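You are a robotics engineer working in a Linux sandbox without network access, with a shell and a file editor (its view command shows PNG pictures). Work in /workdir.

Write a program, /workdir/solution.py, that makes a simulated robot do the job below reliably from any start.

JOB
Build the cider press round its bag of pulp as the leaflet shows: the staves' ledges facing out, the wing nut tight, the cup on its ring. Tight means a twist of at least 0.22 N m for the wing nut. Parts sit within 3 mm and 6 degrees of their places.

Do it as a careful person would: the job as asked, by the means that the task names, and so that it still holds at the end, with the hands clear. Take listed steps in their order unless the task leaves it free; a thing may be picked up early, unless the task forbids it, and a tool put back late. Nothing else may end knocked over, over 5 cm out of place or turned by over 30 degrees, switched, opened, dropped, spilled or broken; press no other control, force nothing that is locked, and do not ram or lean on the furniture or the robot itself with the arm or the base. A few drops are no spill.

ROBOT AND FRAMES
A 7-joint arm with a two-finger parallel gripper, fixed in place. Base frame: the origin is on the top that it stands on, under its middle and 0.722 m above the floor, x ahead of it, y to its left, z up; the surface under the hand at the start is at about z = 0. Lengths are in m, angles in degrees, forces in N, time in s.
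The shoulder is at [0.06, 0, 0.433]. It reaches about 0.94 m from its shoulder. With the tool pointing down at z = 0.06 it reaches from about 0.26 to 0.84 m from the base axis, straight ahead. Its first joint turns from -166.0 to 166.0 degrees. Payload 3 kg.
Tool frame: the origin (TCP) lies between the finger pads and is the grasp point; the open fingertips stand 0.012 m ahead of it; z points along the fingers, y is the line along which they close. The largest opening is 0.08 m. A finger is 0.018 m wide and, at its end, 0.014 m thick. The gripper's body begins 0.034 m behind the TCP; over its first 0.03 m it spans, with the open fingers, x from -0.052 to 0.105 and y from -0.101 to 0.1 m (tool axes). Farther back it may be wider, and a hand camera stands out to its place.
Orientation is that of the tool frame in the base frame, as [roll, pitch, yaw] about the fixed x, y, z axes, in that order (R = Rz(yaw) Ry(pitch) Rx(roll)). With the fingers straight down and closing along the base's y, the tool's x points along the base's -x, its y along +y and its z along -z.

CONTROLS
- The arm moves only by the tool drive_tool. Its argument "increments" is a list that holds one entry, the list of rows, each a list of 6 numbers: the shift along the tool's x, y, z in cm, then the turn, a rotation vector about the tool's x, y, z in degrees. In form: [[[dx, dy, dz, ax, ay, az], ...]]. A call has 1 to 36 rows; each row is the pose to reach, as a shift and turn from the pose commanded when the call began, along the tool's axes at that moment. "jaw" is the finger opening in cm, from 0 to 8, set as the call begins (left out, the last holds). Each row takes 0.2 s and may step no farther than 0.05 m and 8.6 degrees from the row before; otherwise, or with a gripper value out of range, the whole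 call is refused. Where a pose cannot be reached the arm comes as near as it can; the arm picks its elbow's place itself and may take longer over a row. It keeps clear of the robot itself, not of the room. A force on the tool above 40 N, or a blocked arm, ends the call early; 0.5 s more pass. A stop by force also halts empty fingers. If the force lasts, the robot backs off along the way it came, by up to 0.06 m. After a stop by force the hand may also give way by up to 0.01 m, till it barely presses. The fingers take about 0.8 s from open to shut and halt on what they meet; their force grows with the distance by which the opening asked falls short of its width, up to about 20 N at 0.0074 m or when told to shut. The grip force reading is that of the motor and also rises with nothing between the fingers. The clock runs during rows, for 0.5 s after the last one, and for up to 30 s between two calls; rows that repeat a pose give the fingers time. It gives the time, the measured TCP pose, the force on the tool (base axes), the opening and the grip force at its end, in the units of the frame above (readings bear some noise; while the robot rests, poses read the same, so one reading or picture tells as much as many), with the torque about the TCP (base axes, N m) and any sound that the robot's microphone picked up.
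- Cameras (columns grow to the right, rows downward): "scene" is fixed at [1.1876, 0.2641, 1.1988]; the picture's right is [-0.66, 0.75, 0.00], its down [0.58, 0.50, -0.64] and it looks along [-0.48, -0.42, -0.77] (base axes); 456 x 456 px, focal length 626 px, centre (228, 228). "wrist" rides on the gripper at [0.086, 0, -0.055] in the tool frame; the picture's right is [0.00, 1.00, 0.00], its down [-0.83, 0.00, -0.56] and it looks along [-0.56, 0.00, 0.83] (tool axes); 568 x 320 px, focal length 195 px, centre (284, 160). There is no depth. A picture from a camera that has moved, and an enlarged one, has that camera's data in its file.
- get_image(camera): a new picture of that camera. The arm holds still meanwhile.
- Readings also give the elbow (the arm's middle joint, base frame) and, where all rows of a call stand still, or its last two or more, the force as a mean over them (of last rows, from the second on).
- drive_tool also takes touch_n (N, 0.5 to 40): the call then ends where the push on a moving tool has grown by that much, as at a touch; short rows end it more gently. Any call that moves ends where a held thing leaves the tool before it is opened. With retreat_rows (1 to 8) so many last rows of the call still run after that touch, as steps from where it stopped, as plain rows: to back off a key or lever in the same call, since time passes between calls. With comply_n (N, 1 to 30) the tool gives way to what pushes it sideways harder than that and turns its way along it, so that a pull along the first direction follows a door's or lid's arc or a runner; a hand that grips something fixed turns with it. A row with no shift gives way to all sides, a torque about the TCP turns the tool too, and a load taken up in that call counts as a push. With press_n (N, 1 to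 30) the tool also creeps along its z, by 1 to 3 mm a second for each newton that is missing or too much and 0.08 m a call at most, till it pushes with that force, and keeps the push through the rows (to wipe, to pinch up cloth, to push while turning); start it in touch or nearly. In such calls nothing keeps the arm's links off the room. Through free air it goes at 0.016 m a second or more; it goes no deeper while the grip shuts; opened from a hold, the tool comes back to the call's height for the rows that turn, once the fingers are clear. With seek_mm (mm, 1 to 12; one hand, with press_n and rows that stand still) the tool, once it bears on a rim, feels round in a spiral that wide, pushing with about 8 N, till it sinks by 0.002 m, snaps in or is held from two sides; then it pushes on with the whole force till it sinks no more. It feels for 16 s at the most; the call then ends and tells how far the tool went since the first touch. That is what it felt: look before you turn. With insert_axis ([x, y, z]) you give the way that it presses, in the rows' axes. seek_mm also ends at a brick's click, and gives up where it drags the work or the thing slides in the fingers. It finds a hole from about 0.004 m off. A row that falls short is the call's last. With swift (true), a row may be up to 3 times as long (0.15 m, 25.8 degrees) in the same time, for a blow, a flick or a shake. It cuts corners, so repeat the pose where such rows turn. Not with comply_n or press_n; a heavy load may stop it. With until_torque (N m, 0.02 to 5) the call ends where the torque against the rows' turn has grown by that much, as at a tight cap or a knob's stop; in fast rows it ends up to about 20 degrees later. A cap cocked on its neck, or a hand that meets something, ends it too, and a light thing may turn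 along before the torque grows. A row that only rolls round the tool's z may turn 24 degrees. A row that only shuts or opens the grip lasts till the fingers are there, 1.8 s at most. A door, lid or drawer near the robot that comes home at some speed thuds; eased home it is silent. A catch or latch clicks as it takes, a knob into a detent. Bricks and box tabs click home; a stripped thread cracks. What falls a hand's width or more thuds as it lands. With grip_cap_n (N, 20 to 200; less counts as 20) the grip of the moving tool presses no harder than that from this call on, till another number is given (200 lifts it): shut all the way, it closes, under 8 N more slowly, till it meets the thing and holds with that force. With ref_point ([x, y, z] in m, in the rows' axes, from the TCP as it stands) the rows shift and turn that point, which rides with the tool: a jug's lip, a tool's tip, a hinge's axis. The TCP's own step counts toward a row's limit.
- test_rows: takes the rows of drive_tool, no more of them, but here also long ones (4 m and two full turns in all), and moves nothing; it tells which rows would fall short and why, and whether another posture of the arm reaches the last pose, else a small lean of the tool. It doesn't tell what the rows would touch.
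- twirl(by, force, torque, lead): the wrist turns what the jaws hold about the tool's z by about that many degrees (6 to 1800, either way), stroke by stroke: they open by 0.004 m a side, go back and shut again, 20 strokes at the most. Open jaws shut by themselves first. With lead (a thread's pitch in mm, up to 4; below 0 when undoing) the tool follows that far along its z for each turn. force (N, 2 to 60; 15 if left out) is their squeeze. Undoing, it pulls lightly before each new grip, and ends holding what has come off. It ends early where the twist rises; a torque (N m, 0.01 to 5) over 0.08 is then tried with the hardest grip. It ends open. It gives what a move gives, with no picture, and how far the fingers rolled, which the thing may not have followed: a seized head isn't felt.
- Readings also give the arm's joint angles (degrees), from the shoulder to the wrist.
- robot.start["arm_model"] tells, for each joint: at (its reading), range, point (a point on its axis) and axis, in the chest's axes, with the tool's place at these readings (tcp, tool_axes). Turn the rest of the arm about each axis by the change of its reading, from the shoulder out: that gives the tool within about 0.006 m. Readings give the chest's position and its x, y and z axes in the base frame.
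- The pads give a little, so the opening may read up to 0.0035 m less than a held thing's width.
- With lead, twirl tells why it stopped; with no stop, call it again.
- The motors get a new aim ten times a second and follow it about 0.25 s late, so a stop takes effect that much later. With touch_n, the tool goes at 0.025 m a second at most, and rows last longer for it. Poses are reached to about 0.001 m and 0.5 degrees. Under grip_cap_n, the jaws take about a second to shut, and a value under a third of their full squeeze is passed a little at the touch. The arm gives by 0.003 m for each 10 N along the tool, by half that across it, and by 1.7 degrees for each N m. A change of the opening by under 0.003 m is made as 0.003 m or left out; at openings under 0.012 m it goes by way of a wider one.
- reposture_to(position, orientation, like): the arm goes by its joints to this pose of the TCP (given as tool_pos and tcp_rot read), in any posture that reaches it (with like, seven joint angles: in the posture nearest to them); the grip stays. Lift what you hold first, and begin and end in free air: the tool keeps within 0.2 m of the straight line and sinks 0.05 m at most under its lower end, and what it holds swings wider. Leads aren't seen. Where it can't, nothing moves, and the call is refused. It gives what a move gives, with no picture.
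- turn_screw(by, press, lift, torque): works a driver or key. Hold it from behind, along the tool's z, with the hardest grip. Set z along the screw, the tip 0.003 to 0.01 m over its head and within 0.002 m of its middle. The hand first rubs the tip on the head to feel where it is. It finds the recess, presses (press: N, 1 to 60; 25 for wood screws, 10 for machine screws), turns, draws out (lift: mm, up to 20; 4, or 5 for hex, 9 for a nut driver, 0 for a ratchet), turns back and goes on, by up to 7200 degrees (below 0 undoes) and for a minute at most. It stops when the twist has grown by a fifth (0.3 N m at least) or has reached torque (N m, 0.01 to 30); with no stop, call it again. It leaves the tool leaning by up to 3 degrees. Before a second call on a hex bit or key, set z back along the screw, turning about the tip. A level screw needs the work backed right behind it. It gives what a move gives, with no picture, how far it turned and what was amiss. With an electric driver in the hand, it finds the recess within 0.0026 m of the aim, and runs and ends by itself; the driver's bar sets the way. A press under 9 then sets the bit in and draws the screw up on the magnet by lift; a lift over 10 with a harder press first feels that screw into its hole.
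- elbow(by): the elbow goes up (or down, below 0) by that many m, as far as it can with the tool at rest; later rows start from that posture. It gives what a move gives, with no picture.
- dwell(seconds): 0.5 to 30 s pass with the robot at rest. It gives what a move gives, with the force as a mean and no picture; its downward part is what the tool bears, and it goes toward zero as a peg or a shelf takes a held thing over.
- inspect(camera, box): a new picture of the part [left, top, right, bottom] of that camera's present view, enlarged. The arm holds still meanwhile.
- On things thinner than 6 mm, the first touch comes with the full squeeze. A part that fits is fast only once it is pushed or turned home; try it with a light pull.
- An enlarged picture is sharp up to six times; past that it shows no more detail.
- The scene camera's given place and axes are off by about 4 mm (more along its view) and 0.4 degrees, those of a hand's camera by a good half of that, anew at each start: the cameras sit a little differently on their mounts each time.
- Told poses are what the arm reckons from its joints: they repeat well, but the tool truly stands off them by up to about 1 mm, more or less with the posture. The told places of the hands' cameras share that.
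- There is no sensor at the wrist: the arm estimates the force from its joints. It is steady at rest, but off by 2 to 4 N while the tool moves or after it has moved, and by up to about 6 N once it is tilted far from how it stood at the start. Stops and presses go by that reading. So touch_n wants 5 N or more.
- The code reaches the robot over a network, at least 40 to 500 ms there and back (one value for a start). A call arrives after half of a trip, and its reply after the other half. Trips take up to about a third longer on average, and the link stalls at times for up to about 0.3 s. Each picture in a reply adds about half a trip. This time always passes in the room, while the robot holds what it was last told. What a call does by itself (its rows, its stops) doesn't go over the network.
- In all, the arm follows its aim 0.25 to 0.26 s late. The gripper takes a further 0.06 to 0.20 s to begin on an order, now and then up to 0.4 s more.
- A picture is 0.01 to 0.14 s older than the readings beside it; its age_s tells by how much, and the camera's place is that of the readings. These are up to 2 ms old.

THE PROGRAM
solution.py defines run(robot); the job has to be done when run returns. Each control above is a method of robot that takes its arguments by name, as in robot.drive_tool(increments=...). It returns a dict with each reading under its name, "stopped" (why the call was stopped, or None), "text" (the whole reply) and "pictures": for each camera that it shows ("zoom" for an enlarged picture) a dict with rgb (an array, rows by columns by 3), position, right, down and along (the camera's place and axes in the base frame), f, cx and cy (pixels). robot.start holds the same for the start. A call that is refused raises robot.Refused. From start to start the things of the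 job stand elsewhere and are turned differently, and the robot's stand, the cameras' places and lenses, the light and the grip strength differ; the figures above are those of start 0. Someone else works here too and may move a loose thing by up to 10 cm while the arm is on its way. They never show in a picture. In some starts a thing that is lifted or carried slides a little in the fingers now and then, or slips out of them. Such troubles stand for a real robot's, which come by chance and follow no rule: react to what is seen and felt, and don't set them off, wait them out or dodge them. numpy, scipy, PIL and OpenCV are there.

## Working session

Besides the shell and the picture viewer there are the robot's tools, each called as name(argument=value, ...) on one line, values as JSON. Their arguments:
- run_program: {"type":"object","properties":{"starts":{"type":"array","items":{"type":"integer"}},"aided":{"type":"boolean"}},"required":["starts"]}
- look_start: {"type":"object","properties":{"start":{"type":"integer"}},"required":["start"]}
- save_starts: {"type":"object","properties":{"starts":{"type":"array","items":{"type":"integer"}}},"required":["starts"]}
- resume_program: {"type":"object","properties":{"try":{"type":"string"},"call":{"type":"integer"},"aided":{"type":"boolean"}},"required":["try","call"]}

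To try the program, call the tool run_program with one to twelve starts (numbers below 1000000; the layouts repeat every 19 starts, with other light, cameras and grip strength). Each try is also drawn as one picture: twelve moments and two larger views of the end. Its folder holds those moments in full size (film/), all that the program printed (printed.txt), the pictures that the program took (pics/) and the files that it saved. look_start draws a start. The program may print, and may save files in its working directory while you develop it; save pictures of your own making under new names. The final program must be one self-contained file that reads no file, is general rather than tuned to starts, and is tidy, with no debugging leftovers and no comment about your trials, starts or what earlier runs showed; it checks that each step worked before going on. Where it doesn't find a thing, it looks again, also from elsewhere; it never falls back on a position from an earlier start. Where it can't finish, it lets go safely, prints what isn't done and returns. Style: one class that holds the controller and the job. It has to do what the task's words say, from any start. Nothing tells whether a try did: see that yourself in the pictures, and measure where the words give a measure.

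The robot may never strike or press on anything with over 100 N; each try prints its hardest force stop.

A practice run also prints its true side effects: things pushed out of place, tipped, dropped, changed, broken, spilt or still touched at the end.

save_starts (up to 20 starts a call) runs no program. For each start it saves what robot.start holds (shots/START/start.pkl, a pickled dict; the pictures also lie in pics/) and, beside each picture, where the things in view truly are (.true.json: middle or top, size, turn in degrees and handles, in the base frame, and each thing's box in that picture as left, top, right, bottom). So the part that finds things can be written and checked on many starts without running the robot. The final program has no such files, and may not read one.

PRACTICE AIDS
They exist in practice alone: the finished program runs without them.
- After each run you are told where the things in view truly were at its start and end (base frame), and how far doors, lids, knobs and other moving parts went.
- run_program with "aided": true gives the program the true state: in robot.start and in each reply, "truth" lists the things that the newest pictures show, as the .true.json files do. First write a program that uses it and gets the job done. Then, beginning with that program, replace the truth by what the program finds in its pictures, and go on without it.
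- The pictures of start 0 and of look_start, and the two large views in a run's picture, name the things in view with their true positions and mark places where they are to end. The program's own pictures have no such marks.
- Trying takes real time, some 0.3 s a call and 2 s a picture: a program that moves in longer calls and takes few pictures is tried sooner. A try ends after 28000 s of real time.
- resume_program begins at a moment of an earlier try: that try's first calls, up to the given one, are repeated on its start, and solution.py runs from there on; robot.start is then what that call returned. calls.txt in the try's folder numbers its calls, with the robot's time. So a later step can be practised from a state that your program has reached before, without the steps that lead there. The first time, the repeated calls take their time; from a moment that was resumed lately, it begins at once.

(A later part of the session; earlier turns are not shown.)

```bash
cd /workdir && python3 - <<'E'
import re
p='dev/p6_control.py'; s=open(p).read()
s=s.replace('''        self.mat = None
        self.held = None
        self.grip = None
''','''        self.mat = self.stand = None
        self.held = self.hold = self.grip = None
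''')
s=s.replace('''    def air(self, tools, clutter, load=None):
        """Free space round the hand, and what it carries, at tool poses on its way."""
        balls = HAND_BALLS
        if load is not None:
            points = thinned(carry(load.grip, load.shape.skin), 0.02)
''','''    def air(self, tools, clutter):
        """Free space round the hand, and what it carries, at tool poses on its way."""
        balls = HAND_BALLS
        if self.held:
            points = thinned(carry(self.hold, self.held.shape.skin), 0.02)
''')
s=s.replace('''    def load(self):
        return self.held and Record(shape=self.held.shape, grip=self.grip)

''','').replace(', self.load())',')')
a=s.index('    def route('); b=s.index('    # ------------------------------------------------------------ looking')
s=s[:a]+'''    def raised(self, joints, height):
        """The posture most like that one with the tool higher up, and nearer to a handy reach."""
        tool = link_poses(joints)[7]
        out = (tool[:3, 3] - SHOULDER) * (X + Y)
        inward = np.clip(0.45 - np.linalg.norm(out), -height, height) * unit(out) / 2
        options = np.r_[self.postures(pose(inward + height * Z) @ tool)[:, 0], [joints]]
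        return options[np.argmin(np.abs(options - joints).max(1)[:-1] + 10 * self.strain(options[:-1])) if len(options) > 1 else 0]

    def detours(self, start, end):
        """Lists of postures to go through on the way, the plainest first."""
        yield []
        for height in (0.06, 0.13, 0.22):
            first, last = self.raised(start, height), self.raised(end, height)
            yield from ([first], [last], [first, last])
        for attempt in range(300):
            shares = ([0.5], [0.1, 0.9], [0.3, 0.7], [0.05, 0.5, 0.95])[attempt % 4]
            between = start + np.outer(shares, end - start)
            between += (EASY_POSTURE - between) * [0, 1, 0, 1, 0, 0.6, 0] * self.random.uniform(0, min(1, 0.3 + attempt / 40))
            between += self.random.normal(size=between.shape) * min(25, attempt / 8)
            between = np.clip(between, self.limits[0] + 8, self.limits[1] - [8, 8, 8, 16, 8, 8, 8])
            yield [self.raised(start, 0.1), *between, self.raised(end, 0.1)] if attempt % 3 == 2 else list(between)

    def route(self, start, end, clutter):
        for between in self.detours(start, end):
            chain = [start, *between, end]
            if all(self.way_is_free(a, b, clutter) for a, b in zip(chain, chain[1:])):
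                return chain[1:]
        return None

'''+s[b:]
s=s.replace('''        view.tool = view.told @ inverse(CAMERA)
''','''        self.aim = self.tool = view.tool = view.told @ inverse(CAMERA)
''')
open(p,'w').write(s)
p='dev/p4_shapes.py'; s=open(p).read()
s=s.replace("WRIST_SIZE =","EASY_POSTURE = np.array([0, -10, 0, 105, 0, 75, 0])\nWRIST_SIZE =")
s=s.replace("    return Record(name=name, shape=SHAPES[name], pose=at)\n","    return Record(name=name, shape=SHAPES[name], pose=at, seat=None)\n\n\ndef corners_of(thing):\n    return carry(thing.pose, thing.shape.corners)\n\n\ndef middle_of(thing):\n    return carry(thing.pose, thing.shape.centre)\n")
open(p,'w').write(s)
E
cat > dev/p8_job.py <<'E'

    # ------------------------------------------------------------ finding and measuring

    def calibrate(self, things, spreads, views, reaches):
        """Fits the things together with the place of the camera on its mount."""
        for reach in reaches:
            error = settle_poses(things, spreads, views, self.others(*things), reach * MM, leeway(3, 3, 0.3, 0.3), JITTER)
            self.mount = self.mount @ twisted(np.eye(4), error)
            for view in views:
                view.pose = view.told @ self.mount

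    def find_mat(self, views):
        guess = guess_mat(views)
        mats = [make_thing("mat", guess @ turn(Z, yaw)) for yaw in (0, 180)]
        for mat in mats:
            search_pose(mat, views, self.things, leeway(8, 0, 0, 1), self.random)
            for reach in (0.012, 0.007):
                settle_poses([mat], [leeway(6, 0, 0, 1)], views, self.things, reach, view_spread=leeway(2, 2, 0.2, 0.2))
        self.mat = max(mats, key=lambda mat: edge_support(mat, views, self.things)[0])
        self.things.append(self.mat)
        self.calibrate([self.mat], [leeway(4, 0, 0, 0.5)], views, (8, 5, 3))
        log("mat", self.mat.pose[:3, 3], bearing(self.mat.pose[:3, 0]), edge_support(self.mat, views, self.others(self.mat)), twist_between(np.eye(4), self.mount))

    def views_round(self, centre, points, bearings):
        """Pictures of the points from above and from several sides."""
        views = []
        for side in bearings:
            eyes = [centre + heading(side + a) * r + Z * h for a in (0, -25, 25) for r, h in ((0.2, 0.33), (0.15, 0.36))]
            if self.face(centre, eyes, [0, -0.3, -0.3, -0.6, -0.3, -0.6]):
                views.append(self.snap(points))
        return views

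    def take_stock(self):
        """Finds the mat, the stand and the parts, and calibrates the hand's camera on them."""
        self.move(shift(z=max(0, 0.38 - self.tool[2, 3])) @ self.aim)
        views = self.survey(self.survey_spots())
        self.find_mat(views)
        cells = lattice(self.mat.pose @ shift(0, 0.12), 0.66, 0.38, CELL)
        self.things += find_parts(PARTS, views, cells, self.things, self.mat, self.random)
        self.stand = next(t for t in self.things if t.name == "stand")
        tray = carry(self.stand.pose, lathe((88, 60), (88, 80)) * MM)
        near = self.views_round(tray.mean(0), tray, (0, 90, 180, 270))
        self.calibrate([self.mat, self.stand], [leeway(2, 0, 0, 0.2), leeway(3, 2, 1, 1)], views + near, (5, 3, 2, 1.5))
        log("stand", show(self.stand.pose), edge_support(self.stand, near, self.others(self.stand)), twist_between(np.eye(4), self.mount))
        for thing in self.loose():
            refit(thing, views, self.things, leeway(1.5, 1, 1, 2), self.random)

    def loose(self):
        return [t for t in self.others() if t.name in PARTS and t is not self.stand and not t.seat]

    def confirm(self, thing):
        """Measures a loose part from where the hand is; whether it was seen there."""
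        view = self.snap(corners_of(thing), 0.02)
        fit = examine(thing, [view], self.others(thing), self.mat, self.random)
        log("confirm", thing.name, show(fit.pose), "moved", gap(thing.pose, fit.pose), "support", fit.support, fit.evidence)
        log_view("confirm", view, [fit], self.others(thing))
        if fit.support > LIKELY:
            thing.pose = fit.pose
        return fit.support > LIKELY

    def measure_stand(self, views, across=1.0):
        """Fits the stand, with all that is on it, to pictures from the arm's present posture."""
        before = self.stand.pose
        refit(self.stand, views, self.things, leeway(across, 0.7, 0.15, across / 3), self.random)
        for thing in self.things:
            if thing.seat:
                thing.pose = self.stand.pose @ inverse(before) @ thing.pose
        log("  stand moved", 1000 * twist_between(before, self.stand.pose), "support", self.stand.support, self.stand.evidence)

    def measure_held(self, slide=1.5):
        """Measures how the part lies in the fingers."""
        part = self.held
        if self.width < self.grip.width - 0.005:
            raise Mishap(f"the {part.name} slipped out of the fingers")
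        part.pose = self.tool @ self.hold
        view = self.snap(corners_of(part))
        fits = []
        for wide in (slide, 4):
            at = view.tool @ self.hold
            spread = leeway_in_hand(view.tool, at[:3, 3], wide, 1.5 * wide)
            fits.append(refit(make_thing(part.name, at), [view], self.others(), spread, self.random))
            if fits[-1].support > SURE:
                break
        fit = max(fits, key=lambda t: t.support)
        log("  held", part.name, "change", 1000 * twist_between(inverse(self.hold), inverse(fit.pose) @ view.tool), "support", [t.support for t in fits], fit.evidence)
        log_view("held", view, [fit], self.others())
        part.pose, self.hold = fit.pose, inverse(view.tool) @ fit.pose
        return view

    # ------------------------------------------------------------ taking and putting

    def feel(self, target, stride=0.001, force=6):
        """Moves gently toward the target till something is touched; how far short of it the tool stopped."""
        self.move(target, stride=stride, touch_n=force)
        log("  feel", self.stopped, "short", 1000 * (self.tool[:3, 3] - target[:3, 3]), "force", self.force)
        return gap(self.tool, target)[0]

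    def take(self, thing, move):
        """Grips the part and lifts it."""
        self.jaws(move.pick.opening)
        self.travel(move.pick.joints[0])
        planned = thing.pose
        if not self.confirm(thing):
            raise Mishap(f"a {thing.name} was not where it had been")
        if gap(planned, thing.pose)[1] > 20:
            raise Mishap(f"a {thing.name} lay another way round")
        tool = thing.pose @ move.grip.pose
        hover = tool @ shift(z=-move.pick.back)
        self.move(hover, tool @ shift(z=-0.04), stride=0.015)
        if self.feel(tool, 0.004, 8) > 0.003:
            self.move(hover)
            raise Mishap(f"the fingers met something on their way to a {thing.name}")
        self.jaws(0)
        log("  gripped", self.width, move.grip.width, self.reply["grip_force"], self.force)
        if abs(self.width - move.grip.width + MM) > 0.0035:
            self.jaws(move.pick.opening)
            self.move(hover)
            raise Mishap(f"the fingers did not close on a {thing.name} as they should")
        self.held, self.grip, self.hold = thing, move.grip, inverse(self.tool) @ thing.pose
        thing.seat = None
        lift = [thing.pose @ inverse(planned) @ at @ inverse(self.hold) for at in move.pick.way[-2::-1]]
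        self.move(*lift, stride=0.015)
        log("  lifted", self.stopped, self.width, self.force, self.torque)
        self.measure_held()

    def release(self, move):
        part, tool = self.held, self.aim
        part.pose = self.tool @ self.hold
        self.jaws(move.drop.opening)
        self.held = None
        self.move(tool @ shift(z=-0.03), stride=0.006)
        self.move(tool @ shift(z=-move.drop.back))

    def set_down(self, move):
        """Stands the held part on a free spot."""
        part, way = self.held, move.drop.way
        self.travel(move.drop.joints[-1])
        self.measure_held()
        self.move(*[at @ inverse(self.hold) for at in [*way[:-1], shift(z=0.006) @ way[-1]]], stride=0.015)
        self.feel(shift(z=-0.003) @ way[-1] @ inverse(self.hold), force=5)
        self.release(move)
        if not self.confirm(part):
            raise Mishap(f"a {part.name} did not stay where it was set down")

    def line_up(self, place):
        """Brings the held part to a pose in the stand's frame, by what the camera sees of both."""
        for attempt in range(5):
            tool = self.stand.pose @ place @ inverse(self.hold)
            self.move(pose(RUN_UP) @ tool, stride=0.012)
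            self.move(tool, stride=0.003, rest=1)
            self.measure_held(1.0)
            view = self.snap(carry(self.stand.pose, lathe((88, 60), (88, 80), (5, 222)) * MM))
            self.measure_stand([view])
            log_view("line", view, [self.stand, self.held], self.things)
            wanted = self.stand.pose @ place
            error = twist_between(wanted, self.held.pose)
            log("  line up", 1000 * error[:3], np.degrees(error[3:]))
            if np.linalg.norm(error[:2]) < 0.35 * MM + 0.05 * MM * attempt and np.linalg.norm(error[3:]) < np.radians(0.8):
                return

    def bring(self, move):
        """Carries the held part to just before its seat; the last stretch of its way, in the stand's frame."""
        way = [inverse(self.stand.pose) @ at for at in move.drop.way]
        self.travel(move.drop.joints[-1])
        self.measure_held()
        self.measure_stand([self.snap(carry(self.stand.pose, lathe((88, 60), (88, 80), (5, 222)) * MM))], 1.5)
        self.move(self.stand.pose @ way[0] @ inverse(self.hold))
        return way[1:]

    def insert(self, move):
        """Sets the held part in its seat."""
        part, way = self.held, self.bring(move)
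        for attempt in range(4):
            self.line_up(way[0])
            for at in way[1:-1]:
                self.feel(self.stand.pose @ at @ inverse(self.hold), 0.003, 8)
            home = self.stand.pose @ way[-1] @ inverse(self.hold)
            self.feel(shift(z=-0.004) @ home)
            log("  seated?", 1000 * (self.tool[:3, 3] - home[:3, 3]))
            if self.tool[2, 3] < home[2, 3] + 0.003:
                break
            self.move(*[self.stand.pose @ at @ inverse(self.hold) for at in way[-2::-1]], stride=0.005)
        self.release(move)
        self.check_seat(part, move.goal.seat)

    def check_seat(self, part, seat):
        """Measures the part where it was put, and notes whether that is its seat."""
        self.measure_stand([self.snap(carry(self.stand.pose, lathe((88, 60), (88, 80), (5, 222)) * MM))])
        view = self.snap(corners_of(part))
        refit(part, [view], self.things, leeway(1.5, 1, 1, 2), self.random)
        log_view("seat", view, [part], self.things)
        distance, degrees = min((gap(self.stand.pose @ seat.pose @ twin, part.pose) for twin in seat.twins), key=lambda g: g[1])
        log("  in seat", show(inverse(self.stand.pose) @ part.pose), distance, degrees, part.support, part.evidence)
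        part.seat = seat

    # ------------------------------------------------------------ the job

    def fit_part(self, seat):
        """Brings one part to that seat."""
        thing = None
        for _ in range(8):
            choices = sorted((t for t in self.loose() if t.name == seat.name),
                             key=lambda t: (t is not thing, gap(t.pose, self.stand.pose)[0]))
            thing, move = next(((t, m) for t in choices for m in [self.plan(t, seat)] if m), (None, None))
            if not move:
                raise RuntimeError(f"no way to bring a {seat.name} to its place")
            log("==", self.reply["time"], seat.name, "seat" if move.goal.seat else "stage", show(thing.pose), "grip", show(move.grip.pose), move.pick.joints[1].round(), move.drop.joints[1].round())
            self.take(thing, move)
            if not move.goal.seat:
                self.set_down(move)
            elif seat.name == "wing nut":
                self.screw_on(move)
            else:
                self.insert(move)
            if thing.seat:
                return

    def screw_on(self, move):
        way = self.bring(move)
        self.line_up(way[0])
        raise RuntimeError("nut")

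    def build(self):
        self.take_stock()
        for seat in LEAFLET:
            self.fit_part(seat)
            log_state(self)


def run(robot):
    job = CiderPress(robot)
    try:
        job.build()
    finally:
        log_state(job)
E
python3 - <<'E'
p='/workdir/dev/p6_control.py'; s=open(p).read()
s=s.replace('''class CiderPress:''','''RUN_UP = np.array([1.5, 1.5, 5]) * MM
Mishap = RuntimeError


class CiderPress:''')
open(p,'w').write(s)
E
cat > dev/dbg.py <<'E'
import pickle, os, time
np.set_printoptions(suppress=True, linewidth=200, legacy='1.25')
def _r(x):
    if isinstance(x,(np.ndarray,float,np.floating)): return np.round(x,4 if np.abs(x).max(initial=0)<0.1 else 2)
    if isinstance(x,(list,tuple)): return [_r(y) for y in x]
    return x
def log(*a):
    print(*[_r(x) for x in a],flush=True)
def show(T):
    return '%s%s'%((T[:3,3]*1000).round(1),Rotation.from_matrix(T[:3,:3]).as_euler('xyz',degrees=True).round(1))
_n=[0]
def log_view(tag,view,things,others):
    if not os.path.basename(os.getcwd())[:3].isdigit(): return
    _n[0]+=1; print('   [view %d]'%_n[0])
    cv2.imwrite('v%03d.png'%_n[0],view.image[...,::-1].astype(np.uint8))
    pickle.dump(dict(tag=tag,view={k:v for k,v in vars(view).items() if k not in('image','blockers')},things=[(t.name,t.pose) for t in things],
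        others=[(t.name,t.pose) for t in others if not any(t is x for x in things)],blockers=[b.shape.high[1] for b in view.blockers]),open('v%03d.pk'%_n[0],'wb'))
_k=[0]
def log_state(job):
    _k[0]+=1
    print('## state',_k[0],'time',job.reply['time'],'calls',getattr(job.robot,'n',None),'cpu %.0f'%time.process_time())
    pickle.dump(dict(mount=job.mount,things=[(t.name,t.pose,[i for i,s in enumerate(LEAFLET) if s is t.seat]) for t in job.things],time=job.reply['time'],
        held=[i for i,t in enumerate(job.things) if t is job.held],hold=job.hold,grip=job.grip),open('state%02d.pk'%_k[0],'wb'))
E
cat > dev/build.py <<'E'
"""build.py [final] [extra part ...]: writes solution.py"""
import sys,re,ast
final='final' in sys.argv; extra=[a for a in sys.argv[1:] if a!='final']
parts=['p1_geom']+([] if final else ['dbg'])+['p2_arm','p3_vision','p4_shapes','p4b_grips','p5_find','p6_control','p7_plan','p8_job']+extra
src=''.join(open('/workdir/dev/%s.py'%p).read() for p in parts)
if final: src=''.join(l for l in src.splitlines(True) if not re.match(r'\s*log(_\w+)?\(',l))
ast.parse(src); open('/workdir/solution.py','w').write(src); print(len(src.splitlines()),'lines')
E
sed -i "s/'p7_plan')/'p7_plan','p8_job')/" dev/devlib.py
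cat > dev/t_mat.py <<'E'
import sys; sys.path.insert(0,'/workdir/dev')
from devlib import *
G=load(*ALL); globals().update(G)
M=pickle.load(open('data/mats.pk','rb'))
for s in map(int,sys.argv[1:]):
    st=pickle.load(open(f'shots/{s}/start.pkl','rb')); c=CiderPress(Record(start=st)); V,W,tr=survey(G,s); t=time.time()
    c.find_mat(V); log(s,gap(c.mat.pose,M[s][0]),gap(c.mount,M[s][1]),time.time()-t)
E
export OMP_NUM_THREADS=1 OPENBLAS_NUM_THREADS=1; python3 dev/build.py; (python3 dev/t_mat.py 0 1 2 3 4 5 6 7 8 >/tmp/a.txt 2>&1 &) ; python3 dev/t_mat.py 9 10 11 12 13 14 15 16 17 18 > /tmp/b.txt 2>&1; cat /tmp/a.txt /tmp/b.txt | grep -v '^mat'; tail -2 /tmp/b.txt
```

```text
1462 lines
0 [0.0001, 0.17] [0.0003, 0.0529] 1.15
1 [0.0007, 0.11] [0.001, 0.12] 1.06
2 [0.0004, 0.0182] [0.0004, 0.0609] 0.97
3 [0.0019, 0.2] [0.0024, 0.0812] 1.07
4 [0.0005, 0.16] [0.001, 0.0815] 0.91
5 [0.0001, 0.14] [0.0001, 0.0512] 1.14
6 [0.0007, 0.0805] [0.0007, 0.0685] 1.01
7 [0.0011, 0.15] [0.0013, 0.0411] 1.2
8 [0.0008, 0.23] [0.0019, 0.2] 1.06
9 [0.0008, 0.15] [0.0007, 0.0209] 1.29
10 [0.0004, 0.13] [0.0006, 0.0726] 1.06
11 [0.0001, 0.0532] [0.0002, 0.0121] 1.17
12 [0.0005, 0.17] [0.0011, 0.0859] 1.21
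13 [0.0001, 0.11] [0.0001, 0.0278] 1.01
14 [0.0015, 0.13] [0.0014, 0.0585] 1.03
15 [0.0, 0.18] [0.0003, 0.069] 1.0
16 [0.0003, 0.15] [0.0007, 0.0733] 1.06
17 [0.0002, 0.0501] [0.0001, 0.0474] 1.12
18 [0.0009, 0.0623] [0.0013, 0.12] 1.29
mat [ 0.52 -0.03  0.  ] 44.68 [0.79, 3365.63] [ 0.0007  0.0007 -0.0006  0.0002 -0.0014  0.0034]
18 [0.0009, 0.0623] [0.0013, 0.12] 1.29
```

run_program(starts=[14,18])

```text
start 14: the program crashed; ended at 265 s after 172 calls; force stops 0; side effects: none; picture: runs/011_start14/film.png
truly, at the start (base frame, m): press stand middle [0.517, 0.089, 0.12], turned -134.0 degrees; stave middle [0.619, 0.295, 0.062], turned 150.0 degrees; stave middle [0.502, 0.256, 0.062], turned -168.0 degrees; stave middle [0.435, 0.331, 0.016], turned -85.0 degrees; stave middle [0.731, 0.102, 0.062], turned -117.0 degrees; stave middle [0.618, 0.222, 0.062], turned 116.0 degrees; stave middle [0.791, 0.428, 0.062], turned 69.0 degrees; stave middle [0.662, 0.025, 0.062], turned -51.0 degrees; stave middle [0.378, 0.271, 0.007], turned 36.0 degrees; hoop middle [0.828, 0.286, 0.017], turned 54.0 degrees; half plate middle [0.322, 0.117, 0.023], turned -111.0 degrees; half plate middle [0.333, -0.022, 0.023], turned -58.0 degrees; packing block middle [0.373, -0.061, 0.019], turned -134.0 degrees; packing block middle [0.411, -0.098, 0.019], turned -134.0 degrees; iron disc middle [0.342, -0.173, 0.015], turned -15.0 degrees; enamel cup middle [0.479, -0.109, 0.027], turned -111.0 degrees
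truly, at the end (base frame, m): press stand middle [0.517, 0.089, 0.12], turned -134.0 degrees; stave middle [0.619, 0.295, 0.062], turned 150.0 degrees; stave middle [0.578, 0.152, 0.128], turned 136.0 degrees; stave middle [0.435, 0.331, 0.016], turned -85.0 degrees; stave middle [0.731, 0.102, 0.062], turned -117.0 degrees; stave middle [0.494, 0.065, 0.128], turned -45.0 degrees; stave middle [0.791, 0.428, 0.062], turned 69.0 degrees; stave middle [0.579, 0.066, 0.128], turned 45.0 degrees; stave middle [0.378, 0.271, 0.007], turned 36.0 degrees; hoop middle [0.828, 0.286, 0.017], turned 54.0 degrees; half plate middle [0.322, 0.117, 0.023], turned -111.0 degrees; half plate middle [0.333, -0.022, 0.023], turned -58.0 degrees; packing block middle [0.373, -0.061, 0.019], turned -134.0 degrees; packing block middle [0.411, -0.098, 0.019], turned -134.0 degrees; iron disc middle [0.342, -0.173, 0.015], turned -15.0 degrees; enamel cup middle [0.479, -0.109, 0.027], turned -111.0 degrees
nd moved [-0.02  0.16 -0.    1.46 -0.74 -0.49] support 0.82 279.97
   [view 31]
  line up [-0.1  -0.11 -0.25] [-0.18 -0.14 -0.06]
  feel stopped in row 8: the force on the tool changed by as much as was asked; the commanded pose now lies on the row's line, as far along as the tool got short [-0.36 -0.32 20.98] force [0.7 0.2 2.7]
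  seated? [-0.36 -0.32 16.98]
  held stave change [ 0.07 -0.02  0.04 -0.19  0.45  0.35] support [0.86] 48.0
   [view 32]
  stand moved [ 0.1   0.38  0.1   0.35 -0.83 -0.52] support 0.8 282.31
   [view 33]
  line up [-0.28 -0.22  0.25] [-0.17 -0.11 -0.06]
  held stave change [-0.03  0.02 -0.03 -0.59 -0.61  2.08] support [0.85] 48.23
   [view 34]
  stand moved [ 0.15 -0.21 -0.26 -0.37 -1.24  2.38] support 0.81 281.07
   [view 35]
  line up [ 0.18 -0.02 -0.33] [-0.14  0.5  -0.3 ]
  feel stopped in row 26: the force on the tool changed by as much as was asked; the commanded pose now lies on the row's line, as far along as the tool got short [-0.33  0.08  4.74] force [-2.   0.2  2.9]
  seated? [-0.33  0.08  0.74]
  stand moved [ 0.12 -0.51 -0.06 -1.2  -0.27 -1.26] support 0.79 299.48
   [view 36]
  in seat [-60.7  -0.4  65.4][  0.3   0.1 179.7] 0.0006 0.39 0.71 39.01
## state 3 time 250.3 calls <function Robot.__getattr__.<locals>.call at 0x7fe506b2b420> cpu 21
solution.py:1453: UserWarning: Gimbal lock detected. Setting third angle to zero since it is not possible to uniquely determine all angles.
  self.fit_part(seat)
== 250.3 stave stage [407.5 228.2   7.2][164.8  87.3 -69.5] grip [-9.5  0.  25. ][180. -90.   0.] [ 42.  42.  -4. 142.  -3.  -3.  96.] [ 43.  42.   5. 144.  29.  -6.  12.]
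confirm stave [407.8 229.4   6.1][-177.9  -89.3  123.7] moved [0.0016, 179.32] support 0.88 57.69
   [view 37]
## state 4 time 264.7 calls <function Robot.__getattr__.<locals>.call at 0x7fe506b284a0> cpu 24
Traceback (most recent call last):
  File "solution.py", line 1460, in run
    job.build()
    ~~~~~~~~~^^
  File "solution.py", line 1453, in build
    self.fit_part(seat)
    ~~~~~~~~~~~~~^^^^^^
  File "solution.py", line 1435, in fit_part
    self.take(thing, move)
    ~~~~~~~~~^^^^^^^^^^^^^
  File "solution.py", line 1333, in take
    raise Mishap(f"a {thing.name} lay another way round")
RuntimeError: a stave lay another way round

start 18: the program crashed; ended at 81 s after 60 calls; force stops 0; side effects: cp stave2 is still touched; picture: runs/011_start18/film.png
truly, at the start (base frame, m): press stand middle [0.453, 0.034, 0.12], turned -135.0 degrees; stave middle [0.63, 0.318, 0.062], turned -120.0 degrees; stave middle [0.368, 0.16, 0.062], turned 69.0 degrees; stave middle [0.437, 0.206, 0.062], turned -146.0 degrees; stave middle [0.252, 0.165, 0.016], turned -29.0 degrees; stave middle [0.54, 0.34, 0.062], turned -94.0 degrees; stave middle [0.699, 0.428, 0.062], turned 46.0 degrees; stave middle [0.428, 0.323, 0.016], turned -158.0 degrees; stave middle [0.66, 0.366, 0.062], turned -113.0 degrees; hoop middle [0.797, 0.293, 0.017], turned 20.0 degrees; half plate middle [0.078, -0.241, 0.023], turned -63.0 degrees; half plate middle [0.194, -0.094, 0.023], turned -135.0 degrees; packing block middle [0.281, -0.056, 0.019], turned -80.0 degrees; packing block middle [0.251, 0.051, 0.019], turned 50.0 degrees; iron disc middle [0.38, -0.172, 0.015], turned 23.0 degrees; enamel cup middle [0.19, -0.187, 0.027], turned -135.0 degrees
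truly, at the end (base frame, m): press stand middle [0.453, 0.034, 0.12], turned -135.0 degrees; stave middle [0.63, 0.318, 0.062], turned -120.0 degrees; stave middle [0.369, 0.162, 0.132], turned 69.0 degrees; stave middle [0.437, 0.206, 0.062], turned -146.0 degrees; stave middle [0.252, 0.165, 0.016], turned -29.0 degrees; stave middle [0.54, 0.34, 0.062], turned -94.0 degrees; stave middle [0.699, 0.428, 0.062], turned 46.0 degrees; stave middle [0.428, 0.323, 0.016], turned -158.0 degrees; stave middle [0.66, 0.366, 0.062], turned -113.0 degrees; hoop middle [0.797, 0.293, 0.017], turned 20.0 degrees; half plate middle [0.078, -0.241, 0.023], turned -63.0 degrees; half plate middle [0.194, -0.094, 0.023], turned -135.0 degrees; packing block middle [0.281, -0.056, 0.019], turned -80.0 degrees; packing block middle [0.251, 0.051, 0.019], turned 50.0 degrees; enamel cup middle [0.19, -0.187, 0.027], turned -135.0 degrees; wing nut middle [0.286, -0.263, 0.022], turned 23.0 degrees
mat [ 0.52 -0.03  0.  ] 44.66 [0.79, 3368.17] [ 0.0008  0.0009 -0.0005  0.0007 -0.001   0.0039]
stand [0.86] []
hoop [0.82] []
half plate [0.86, 0.83] []
wing nut [0.82] []
cup [0.8] []
disc [0.85] []
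block [0.85, 0.83] []
stave [0.87, 0.82, 0.82, 0.81, 0.79, 0.79, 0.79, 0.78] [[0.62, True], [0.61, True], [0.46, False]]
stand [471.8  53.    9.4][  -0.1    0.1 -135.4] [0.86, 1873.51] [ 0.0008  0.0013 -0.001   0.002  -0.0008  0.0038]
== 61.3 stave seat [368.  159.9   8.9][  0.1  -0.2 -20.1] grip [ 6.  0. 95.][180.   0.   0.] [ 15.  34.  19. 132. 146. -19.  84.] [-88. -45. 105. 154.  79.  45. -96.]
confirm stave [367.8 159.4   9. ][ -0.2  -0.1 -20.2] moved [0.0006, 0.37] support 0.86 45.67
   [view 1]
  feel None short [0.36 1.02 0.69] force [-1.3 -1.9  0.5]
  gripped 0.0319 0.0318 41.9 [-1.2 -1.2  1.4]
  lifted None 0.0319 [-0.4 -0.8 -0.6] [ 0.04 -0.12  0.03]
  held stave change [-0.22 -1.24 -0.59 -0.4  -3.95  9.1 ] support [0.87] 46.14
   [view 2]
## state 1 time 81.1 calls <function Robot.__getattr__.<locals>.call at 0x7f289778f420> cpu 20
Traceback (most recent call last):
  File "solution.py", line 1460, in run
    job.build()
    ~~~~~~~~~^^
  File "solution.py", line 1453, in build
    self.fit_part(seat)
    ~~~~~~~~~~~~~^^^^^^
  File "solution.py", line 1441, in fit_part
    self.insert(move)
    ~~~~~~~~~~~^^^^^^
  File "solution.py", line 1399, in insert
    part, way = self.held, self.bring(move)
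                           ~~~~~~~~~~^^^^^^
  File "solution.py", line 1391, in bring
    self.travel(move.drop.joints[-1])
    ~~~~~~~~~~~^^^^^^^^^^^^^^^^^^^^^^
  File "solution.py", line 926, in travel
    raise RuntimeError("no free way for the arm")
RuntimeError: no free way for the arm
```

```bash
cd /workdir && grep -v '\[view' runs/011_start14/printed.txt | sed 's/the force on the tool changed.*got short/TOUCH short/' | head -70; cat > dev/t_views.py <<'E'
"""t_views.py run cols scale n1 n2 ... -> pics/views.png"""
import sys; sys.path.insert(0,'/workdir/dev')
from devlib import *
G=load(*ALL); globals().update(G)
def getview(run,n):
    d=pickle.load(open('%s/v%03d.pk'%(run,n),'rb')); v=Record(**d['view']); v.image=cv2.imread('%s/v%03d.png'%(run,n))[...,::-1].astype(np.float32)
    v.blockers=[Record(shape=finger_shape(round(2*(b*1000-27.5))),pose=v.tool) for b in d['blockers']]
    return v,[make_thing(*t) for t in d['things']],[make_thing(*t) for t in d['others']],d['tag']
if __name__=='__main__':
    run=glob.glob('runs/%s*'%sys.argv[1])[0]; ims=[]
    for n in sys.argv[4:]:
        v,T,O,tag=getview(run,abs(int(n))); im=overlay(G,v,T if int(n)>0 else [],T+O,float(sys.argv[3])); cv2.putText(im,n+' '+tag,(4,16),0,.55,(0,255,255),1); ims.append(im)
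    grid(ims,int(sys.argv[2]),'pics/views.png')
E
python3 dev/t_views.py 011_start14 3 1 1 2 3 4 5 6 7 8 9 36 37 -37
```

```text
mat [0.59 0.02 0.  ] 45.77 [0.74, 2775.77] [ 0.0012 -0.0009  0.0029 -0.0018 -0.0023  0.0049]
stand [0.75] []
hoop [0.76] []
half plate [0.8, 0.72] []
wing nut [0.81] []
cup [0.67] []
disc [0.83] []
block [0.83, 0.72] []
stave [0.83, 0.81, 0.76, 0.74, 0.73, 0.73, 0.72, 0.71] [[0.17, False]]
stand [535.1 108.7   9.6][  -0.1   -0.1 -134.3] [0.66, 1847.62] [ 0.0014 -0.0004  0.0024  0.0001 -0.0023  0.0043]
== 59.6 stave seat [616.9 223.4   9.3][ 0.5 -0.1 26.4] grip [ 1.5  0.  95. ][180.  10.   0.] [  24.   44.   -3.  105.    2.   42. -186.] [-54.  26.  49. 148. -56.  14.   0.]
confirm stave [617.6 222.7  10.2][-0.1  0.3 25.8] moved [0.0013, 0.91] support 0.82 46.63
  feel None short [0.09 0.36 0.12] force [ 0.8 -0.4  2.3]
  gripped 0.0319 0.0318 20.9 [ 0.7 -0.2  2.3]
  lifted None 0.0319 [-0.4  0.7  0.2] [ 0.07 -0.22 -0.03]
  held stave change [ 1.47 -0.08  0.86  7.07  5.05 -6.2 ] support [0.76] 43.9
  held stave change [ 0.17 -0.69  0.2  -5.24 -0.22  6.09] support [0.72] 48.15
  stand moved [ 0.43 -0.17 -1.21 -2.65 -0.37  2.16] support 0.81 343.11
  held stave change [-0.19  0.14 -0.12 -1.8   3.24 -8.62] support [0.85] 48.18
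  stand moved [ 0.37  0.48  0.26 -0.88  1.11 -0.12] support 0.82 305.67
  line up [-0.75 -0.12  0.41] [-0.02  0.22  0.58]
  held stave change [-0.21 -0.05 -0.07  0.61  0.18 -6.87] support [0.85] 48.17
  stand moved [-0.37 -0.26  0.05  2.41  3.04  4.54] support 0.8 305.77
  line up [-0.29 -0.09 -0.11] [-0.14 -0.41  0.21]
  feel stopped in row 25: TOUCH short [-0.46  0.1   4.78] force [-0.2  0.1  1.1]
  seated? [-0.46  0.1   0.78]
  stand moved [-0.2  -0.2  -0.4  -1.73 -1.48 -3.53] support 0.83 324.34
  in seat [60.3  0.4 65.4][ 0.1 -0.1 -0.3] 0.0007 0.3 0.78 40.32
## state 1 time 107.3 calls <function Robot.__getattr__.<locals>.call at 0x7fe507b4f420> cpu 16
== 107.3 stave stage [660.8  25.2   9.1][   0.3   -0.4 -140.1] grip [-2.4  0.  97. ][180.   0.  90.] [   2.   41.    0.  112.   -2.   27. -126.] [ 47.  41.  -3. 114.   4.  25. -18.]
confirm stave [660.8  25.4   9.4][   0.1   -0.5 -140.4] moved [0.0004, 0.44] support 0.71 41.4
  feel None short [ 0.06  0.12 -0.05] force [ 1.2 -0.9 -0.2]
  gripped 0.0077 0.0082 21.0 [ 1.  -1.1  0.2]
  lifted None 0.0077 [-0.3  0.8 -0.4] [ 0.1  -0.19 -0.09]
  held stave change [ 0.44  0.84  0.55 -2.94 -8.15 16.35] support [0.84] 34.54
  held stave change [-0.08 -1.39 -0.47 14.94 -1.6   6.7 ] support [0.78] 33.77
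  feel stopped in row 10: TOUCH short [-0.23 -1.2   3.47] force [1.8 1.2 1.8]
confirm stave [479.8 417.4   0.7][  0.2  -0.5 151.5] moved [0.0009, 1.39] support 0.76 41.16
== 142.7 stave seat [479.8 417.4   0.7][  0.2  -0.5 151.5] grip [ 6.  0. 95.][180.  10.   0.] [ 51.  41.  -5. 116. -15.  22.  90.] [  -1.   26.    6.  126.    8.   35. -138.]
confirm stave [481.4 417.8  -0. ][ -0.1  -0.3 151.2] moved [0.0019, 0.47] support 0.79 47.23
  feel None short [ 0.03  0.25 -0.6 ] force [0.1 0.5 2.6]
  gripped 0.0319 0.0318 22.0 [0.2 0.5 2.9]
  lifted None 0.0319 [0.  1.5 1.5] [ 0.18 -0.04 -0.1 ]
  held stave change [-1.14 -0.03 -0.34  2.16 -7.61  5.49] support [0.75] 44.54
  held stave change [-0.68 -0.17 -0.16  2.51 -5.89  3.21] support [0.82] 48.47
  stand moved [-0.98 -0.26  0.57 -2.37  0.51 -1.94] support 0.83 355.9
  held stave change [ 0.29 -0.05  0.    1.22  8.6  -3.21] support [0.72] 48.6
  stand moved [ 0.48  0.8   0.37 -0.38 -0.51  1.24] support 0.82 319.87
  line up [-0.04 -0.99 -0.29] [-0.26 -0.2   0.24]
  held stave change [ 0.46  0.03  0.14  0.3   3.52 -3.44] support [0.76] 48.67
  stand moved [-0.2  -0.07  0.15  0.74  0.73 -1.07] support 0.81 325.56
  line up [-0.22 -0.41  0.15] [-0.45 -0.38  0.51]
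  held stave change [0.33 0.01 0.07 0.77 1.19 3.65] support [0.82] 48.7
  stand moved [ 0.19  0.25 -0.13 -0.17 -0.61  0.66] support 0.8 325.52
  line up [-0.15  0.18 -0.42] [-0.    0.11 -0.28]
  feel stopped in row 25: TOUCH short [ 0.04 -0.4   4.96] force [-2.2  0.1  2.1]
  seated? [ 0.04 -0.4   0.96]
  stand moved [-0.35 -0.78 -0.42 -0.79 -0.23 -1.01] support 0.8 342.32
  in seat [ 0.1 61.  66. ][ 0.  -0.2 89.6] 0.0011 0.47 0.52 39.76
## state 2 time 188.5 calls <function Robot.__getattr__.<locals>.call at 0x7fe51c203c40> cpu 19
== 188.5 stave seat [500.6 255.8  10.6][  0.6  -0.3 101.2] grip [ 1.5  0.  95. ][180.  10.   0.] [ 68.  39. -31. 128.  26.  25.  96.] [  -3.   30.   20.  121.  -22.   43. -192.]
confirm stave [501.3 256.6   9.6][  0.   -0.1 101.8] moved [0.0015, 0.82] support 0.77 46.62
  feel None short [-0.11 -0.02  0.16] force [-0.8  0.1  1.4]
  gripped 0.0319 0.0318 21.2 [-0.8  0.2  1.3]
  lifted None 0.0319 [-1.5 -0.4 -1.7] [ 0.31 -0.28  0.09]
  held stave change [-0.01 -0.77  0.41  1.3  -5.13  2.69] support [0.74] 48.15
  held stave change [  0.31  -0.05   0.18  -0.46  -0.37 -10.39] support [0.81] 47.92
  stand moved [ 1.61 -1.29  0.59  0.21 -3.53 -0.25] support 0.8 327.04
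  held stave change [ 0.29  0.01  0.07 -2.56  4.9  -0.13] support [0.82] 48.01
  stand moved [-0.03  0.52  0.21  1.7  -1.65  0.01] support 0.81 279.09
```

View /workdir/pics/views.png

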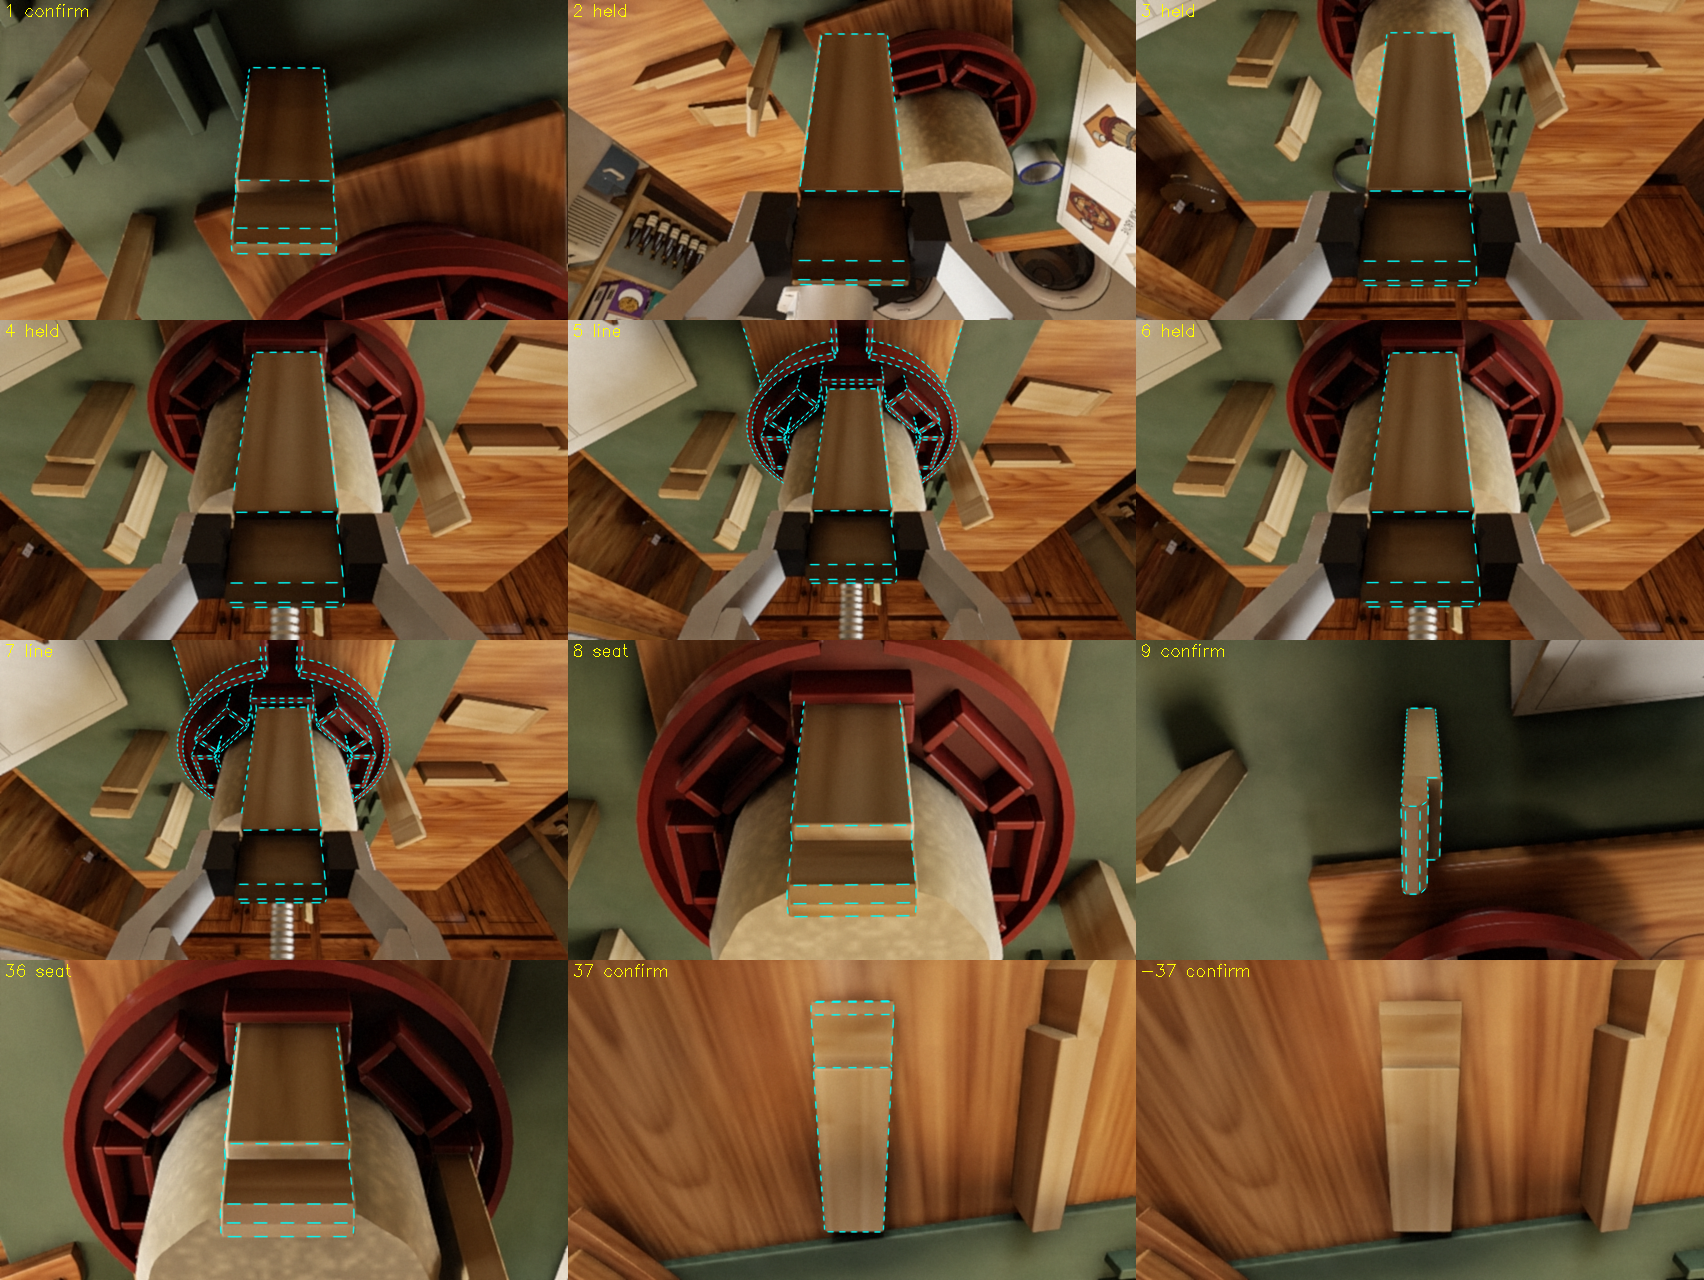

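```bash
cd /workdir && python3 - <<'E'
p='dev/p6_control.py'; s=open(p).read()
s=s.replace('''Mishap = RuntimeError

''','''Mishap = InterruptedError

''')
s=s.replace('''        places = tools[:, :3, 3]
        if places[:, 2].min() < places[[0, -1], 2].min() - 0.035:
            return False
        if np.linalg.norm(places - np.linspace(places[0], places[-1], len(places)), axis=1).max() > 0.16:
            return False
''','''        places = tools[:, :3, 3]
''')
a=s.index('    def swing_to('); b=s.index('        arrived = not')
s=s[:a]+'''    def swing_to(self, joints, splits=2):
        """Goes to the posture by the joints, in stages where the tool's path would bulge or sag."""
        places = link_poses(np.linspace(self.joints, joints, 9))[:, 7, :3, 3]
        bulge = np.linalg.norm(places - np.linspace(places[0], places[-1], 9), axis=1).max()
        if bulge > 0.14 or places[:, 2].min() < places[[0, -1], 2].min() - 0.03:
            self.swing_to((self.joints + joints) / 2, splits)
            self.swing_to(joints, splits)
            return
        target = link_poses(joints)[7]
        angles = Rotation.from_matrix(target[:3, :3]).as_euler("xyz", degrees=True)
        try:
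            self.note(self.robot.reposture_to(position=target[:3, 3].tolist(), orientation=angles.tolist(),
                                              like=joints.tolist()))
        except self.robot.Refused as refusal:
            log("refused", self.joints, joints, refusal)
            if not splits:
                raise Mishap(f"the arm refused a posture: {refusal}") from refusal
            self.swing_to((self.joints + joints) / 2, splits - 1)
            self.swing_to(joints, splits - 1)
            return
        log_swing(self, joints)
'''+s[b:]
s=s.replace('raise RuntimeError("no free way','raise Mishap("no free way').replace('raise RuntimeError(f"the arm was stopped','raise Mishap(f"the arm was stopped').replace('except RuntimeError:','except Mishap:')
open(p,'w').write(s)
p='dev/p8_job.py'; s=open(p).read()
s=s.replace('''            self.take(thing, move)
            if not move.goal.seat:
''','''            try:
                self.take(thing, move)
            except Mishap as mishap:
                print(mishap)
                if self.held:
                    raise
                continue
            if not move.goal.seat:
''')
s=s.replace('''        for seat in LEAFLET:
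            self.fit_part(seat)
''','''        for seat in LEAFLET:
            if any(t.seat is seat for t in self.things):
                continue
            self.fit_part(seat)
''')
open(p,'w').write(s)
p='dev/dbg.py'; s=open(p).read()
s=s.replace("'calls',getattr(job.robot,'n',None),","")
s=s.replace("import pickle, os, time","import pickle, os, time, warnings\nwarnings.filterwarnings('ignore',message='Gimbal')")
s=s.replace("*[_r(x) for x in a]","*[str(_r(x)).replace('the force on the tool changed by as much as was asked; the commanded pose now lies on the row\\'s line, as far along as the tool got','TOUCH') for x in a]")
s+='''def log_swing(job,joints):
    d=np.abs(job.joints-joints).max()
    if d>3: log('   swing off',d,job.joints.round(),joints.round(),job.stopped)
'''
open(p,'w').write(s)
E
cat > dev/resume.py <<'E'


def _load(job):
    d=pickle.load(open(open('/workdir/dev/resume.txt').read().strip(),'rb'))
    job.mount=d['mount']; job.things=[]
    for name,at,seat in d['things']:
        t=make_thing(name,at); t.seat=LEAFLET[seat[0]] if seat else None; job.things.append(t)
    job.mat=next(t for t in job.things if t.name=='mat'); job.stand=next(t for t in job.things if t.name=='stand')
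    if d['held']: job.held=job.things[d['held'][0]]; job.hold=d['hold']; job.grip=d['grip']
CiderPress.take_stock=_load
E
cat > tools/res.sh <<'E'
#!/bin/bash
# res.sh run state : prepares a resume from that state, prints the call number
cd /workdir; R=$(ls -d runs/$1*|head -1); echo /workdir/$R/state$(printf %02d $2).pk > dev/resume.txt
python3 dev/build.py resume $3
T=$(grep "## state $2 " $R/printed.txt | awk '{print $5}'); echo $R time $T; grep -F " $T" $R/calls.txt | cut -c1-100 | tail -2
E
chmod +x tools/res.sh; python3 dev/build.py; head -5 runs/011_start14/calls.txt | cut -c1-200; grep -n "start\[\"pictures\"\]" dev/p*.py
```

```text
1478 lines
1 0.8 s drive_tool
2 3.4 s reposture_to
3 3.6 s inspect
4 6.1 s reposture_to
5 6.3 s inspect
dev/p6_control.py:203:            camera = Record(pose=self.tool @ CAMERA @ self.mount, f=self.robot.start["pictures"]["wrist"]["f"],
dev/p6_control.py:244:        scene = make_view(self.robot.start["pictures"]["scene"])
```

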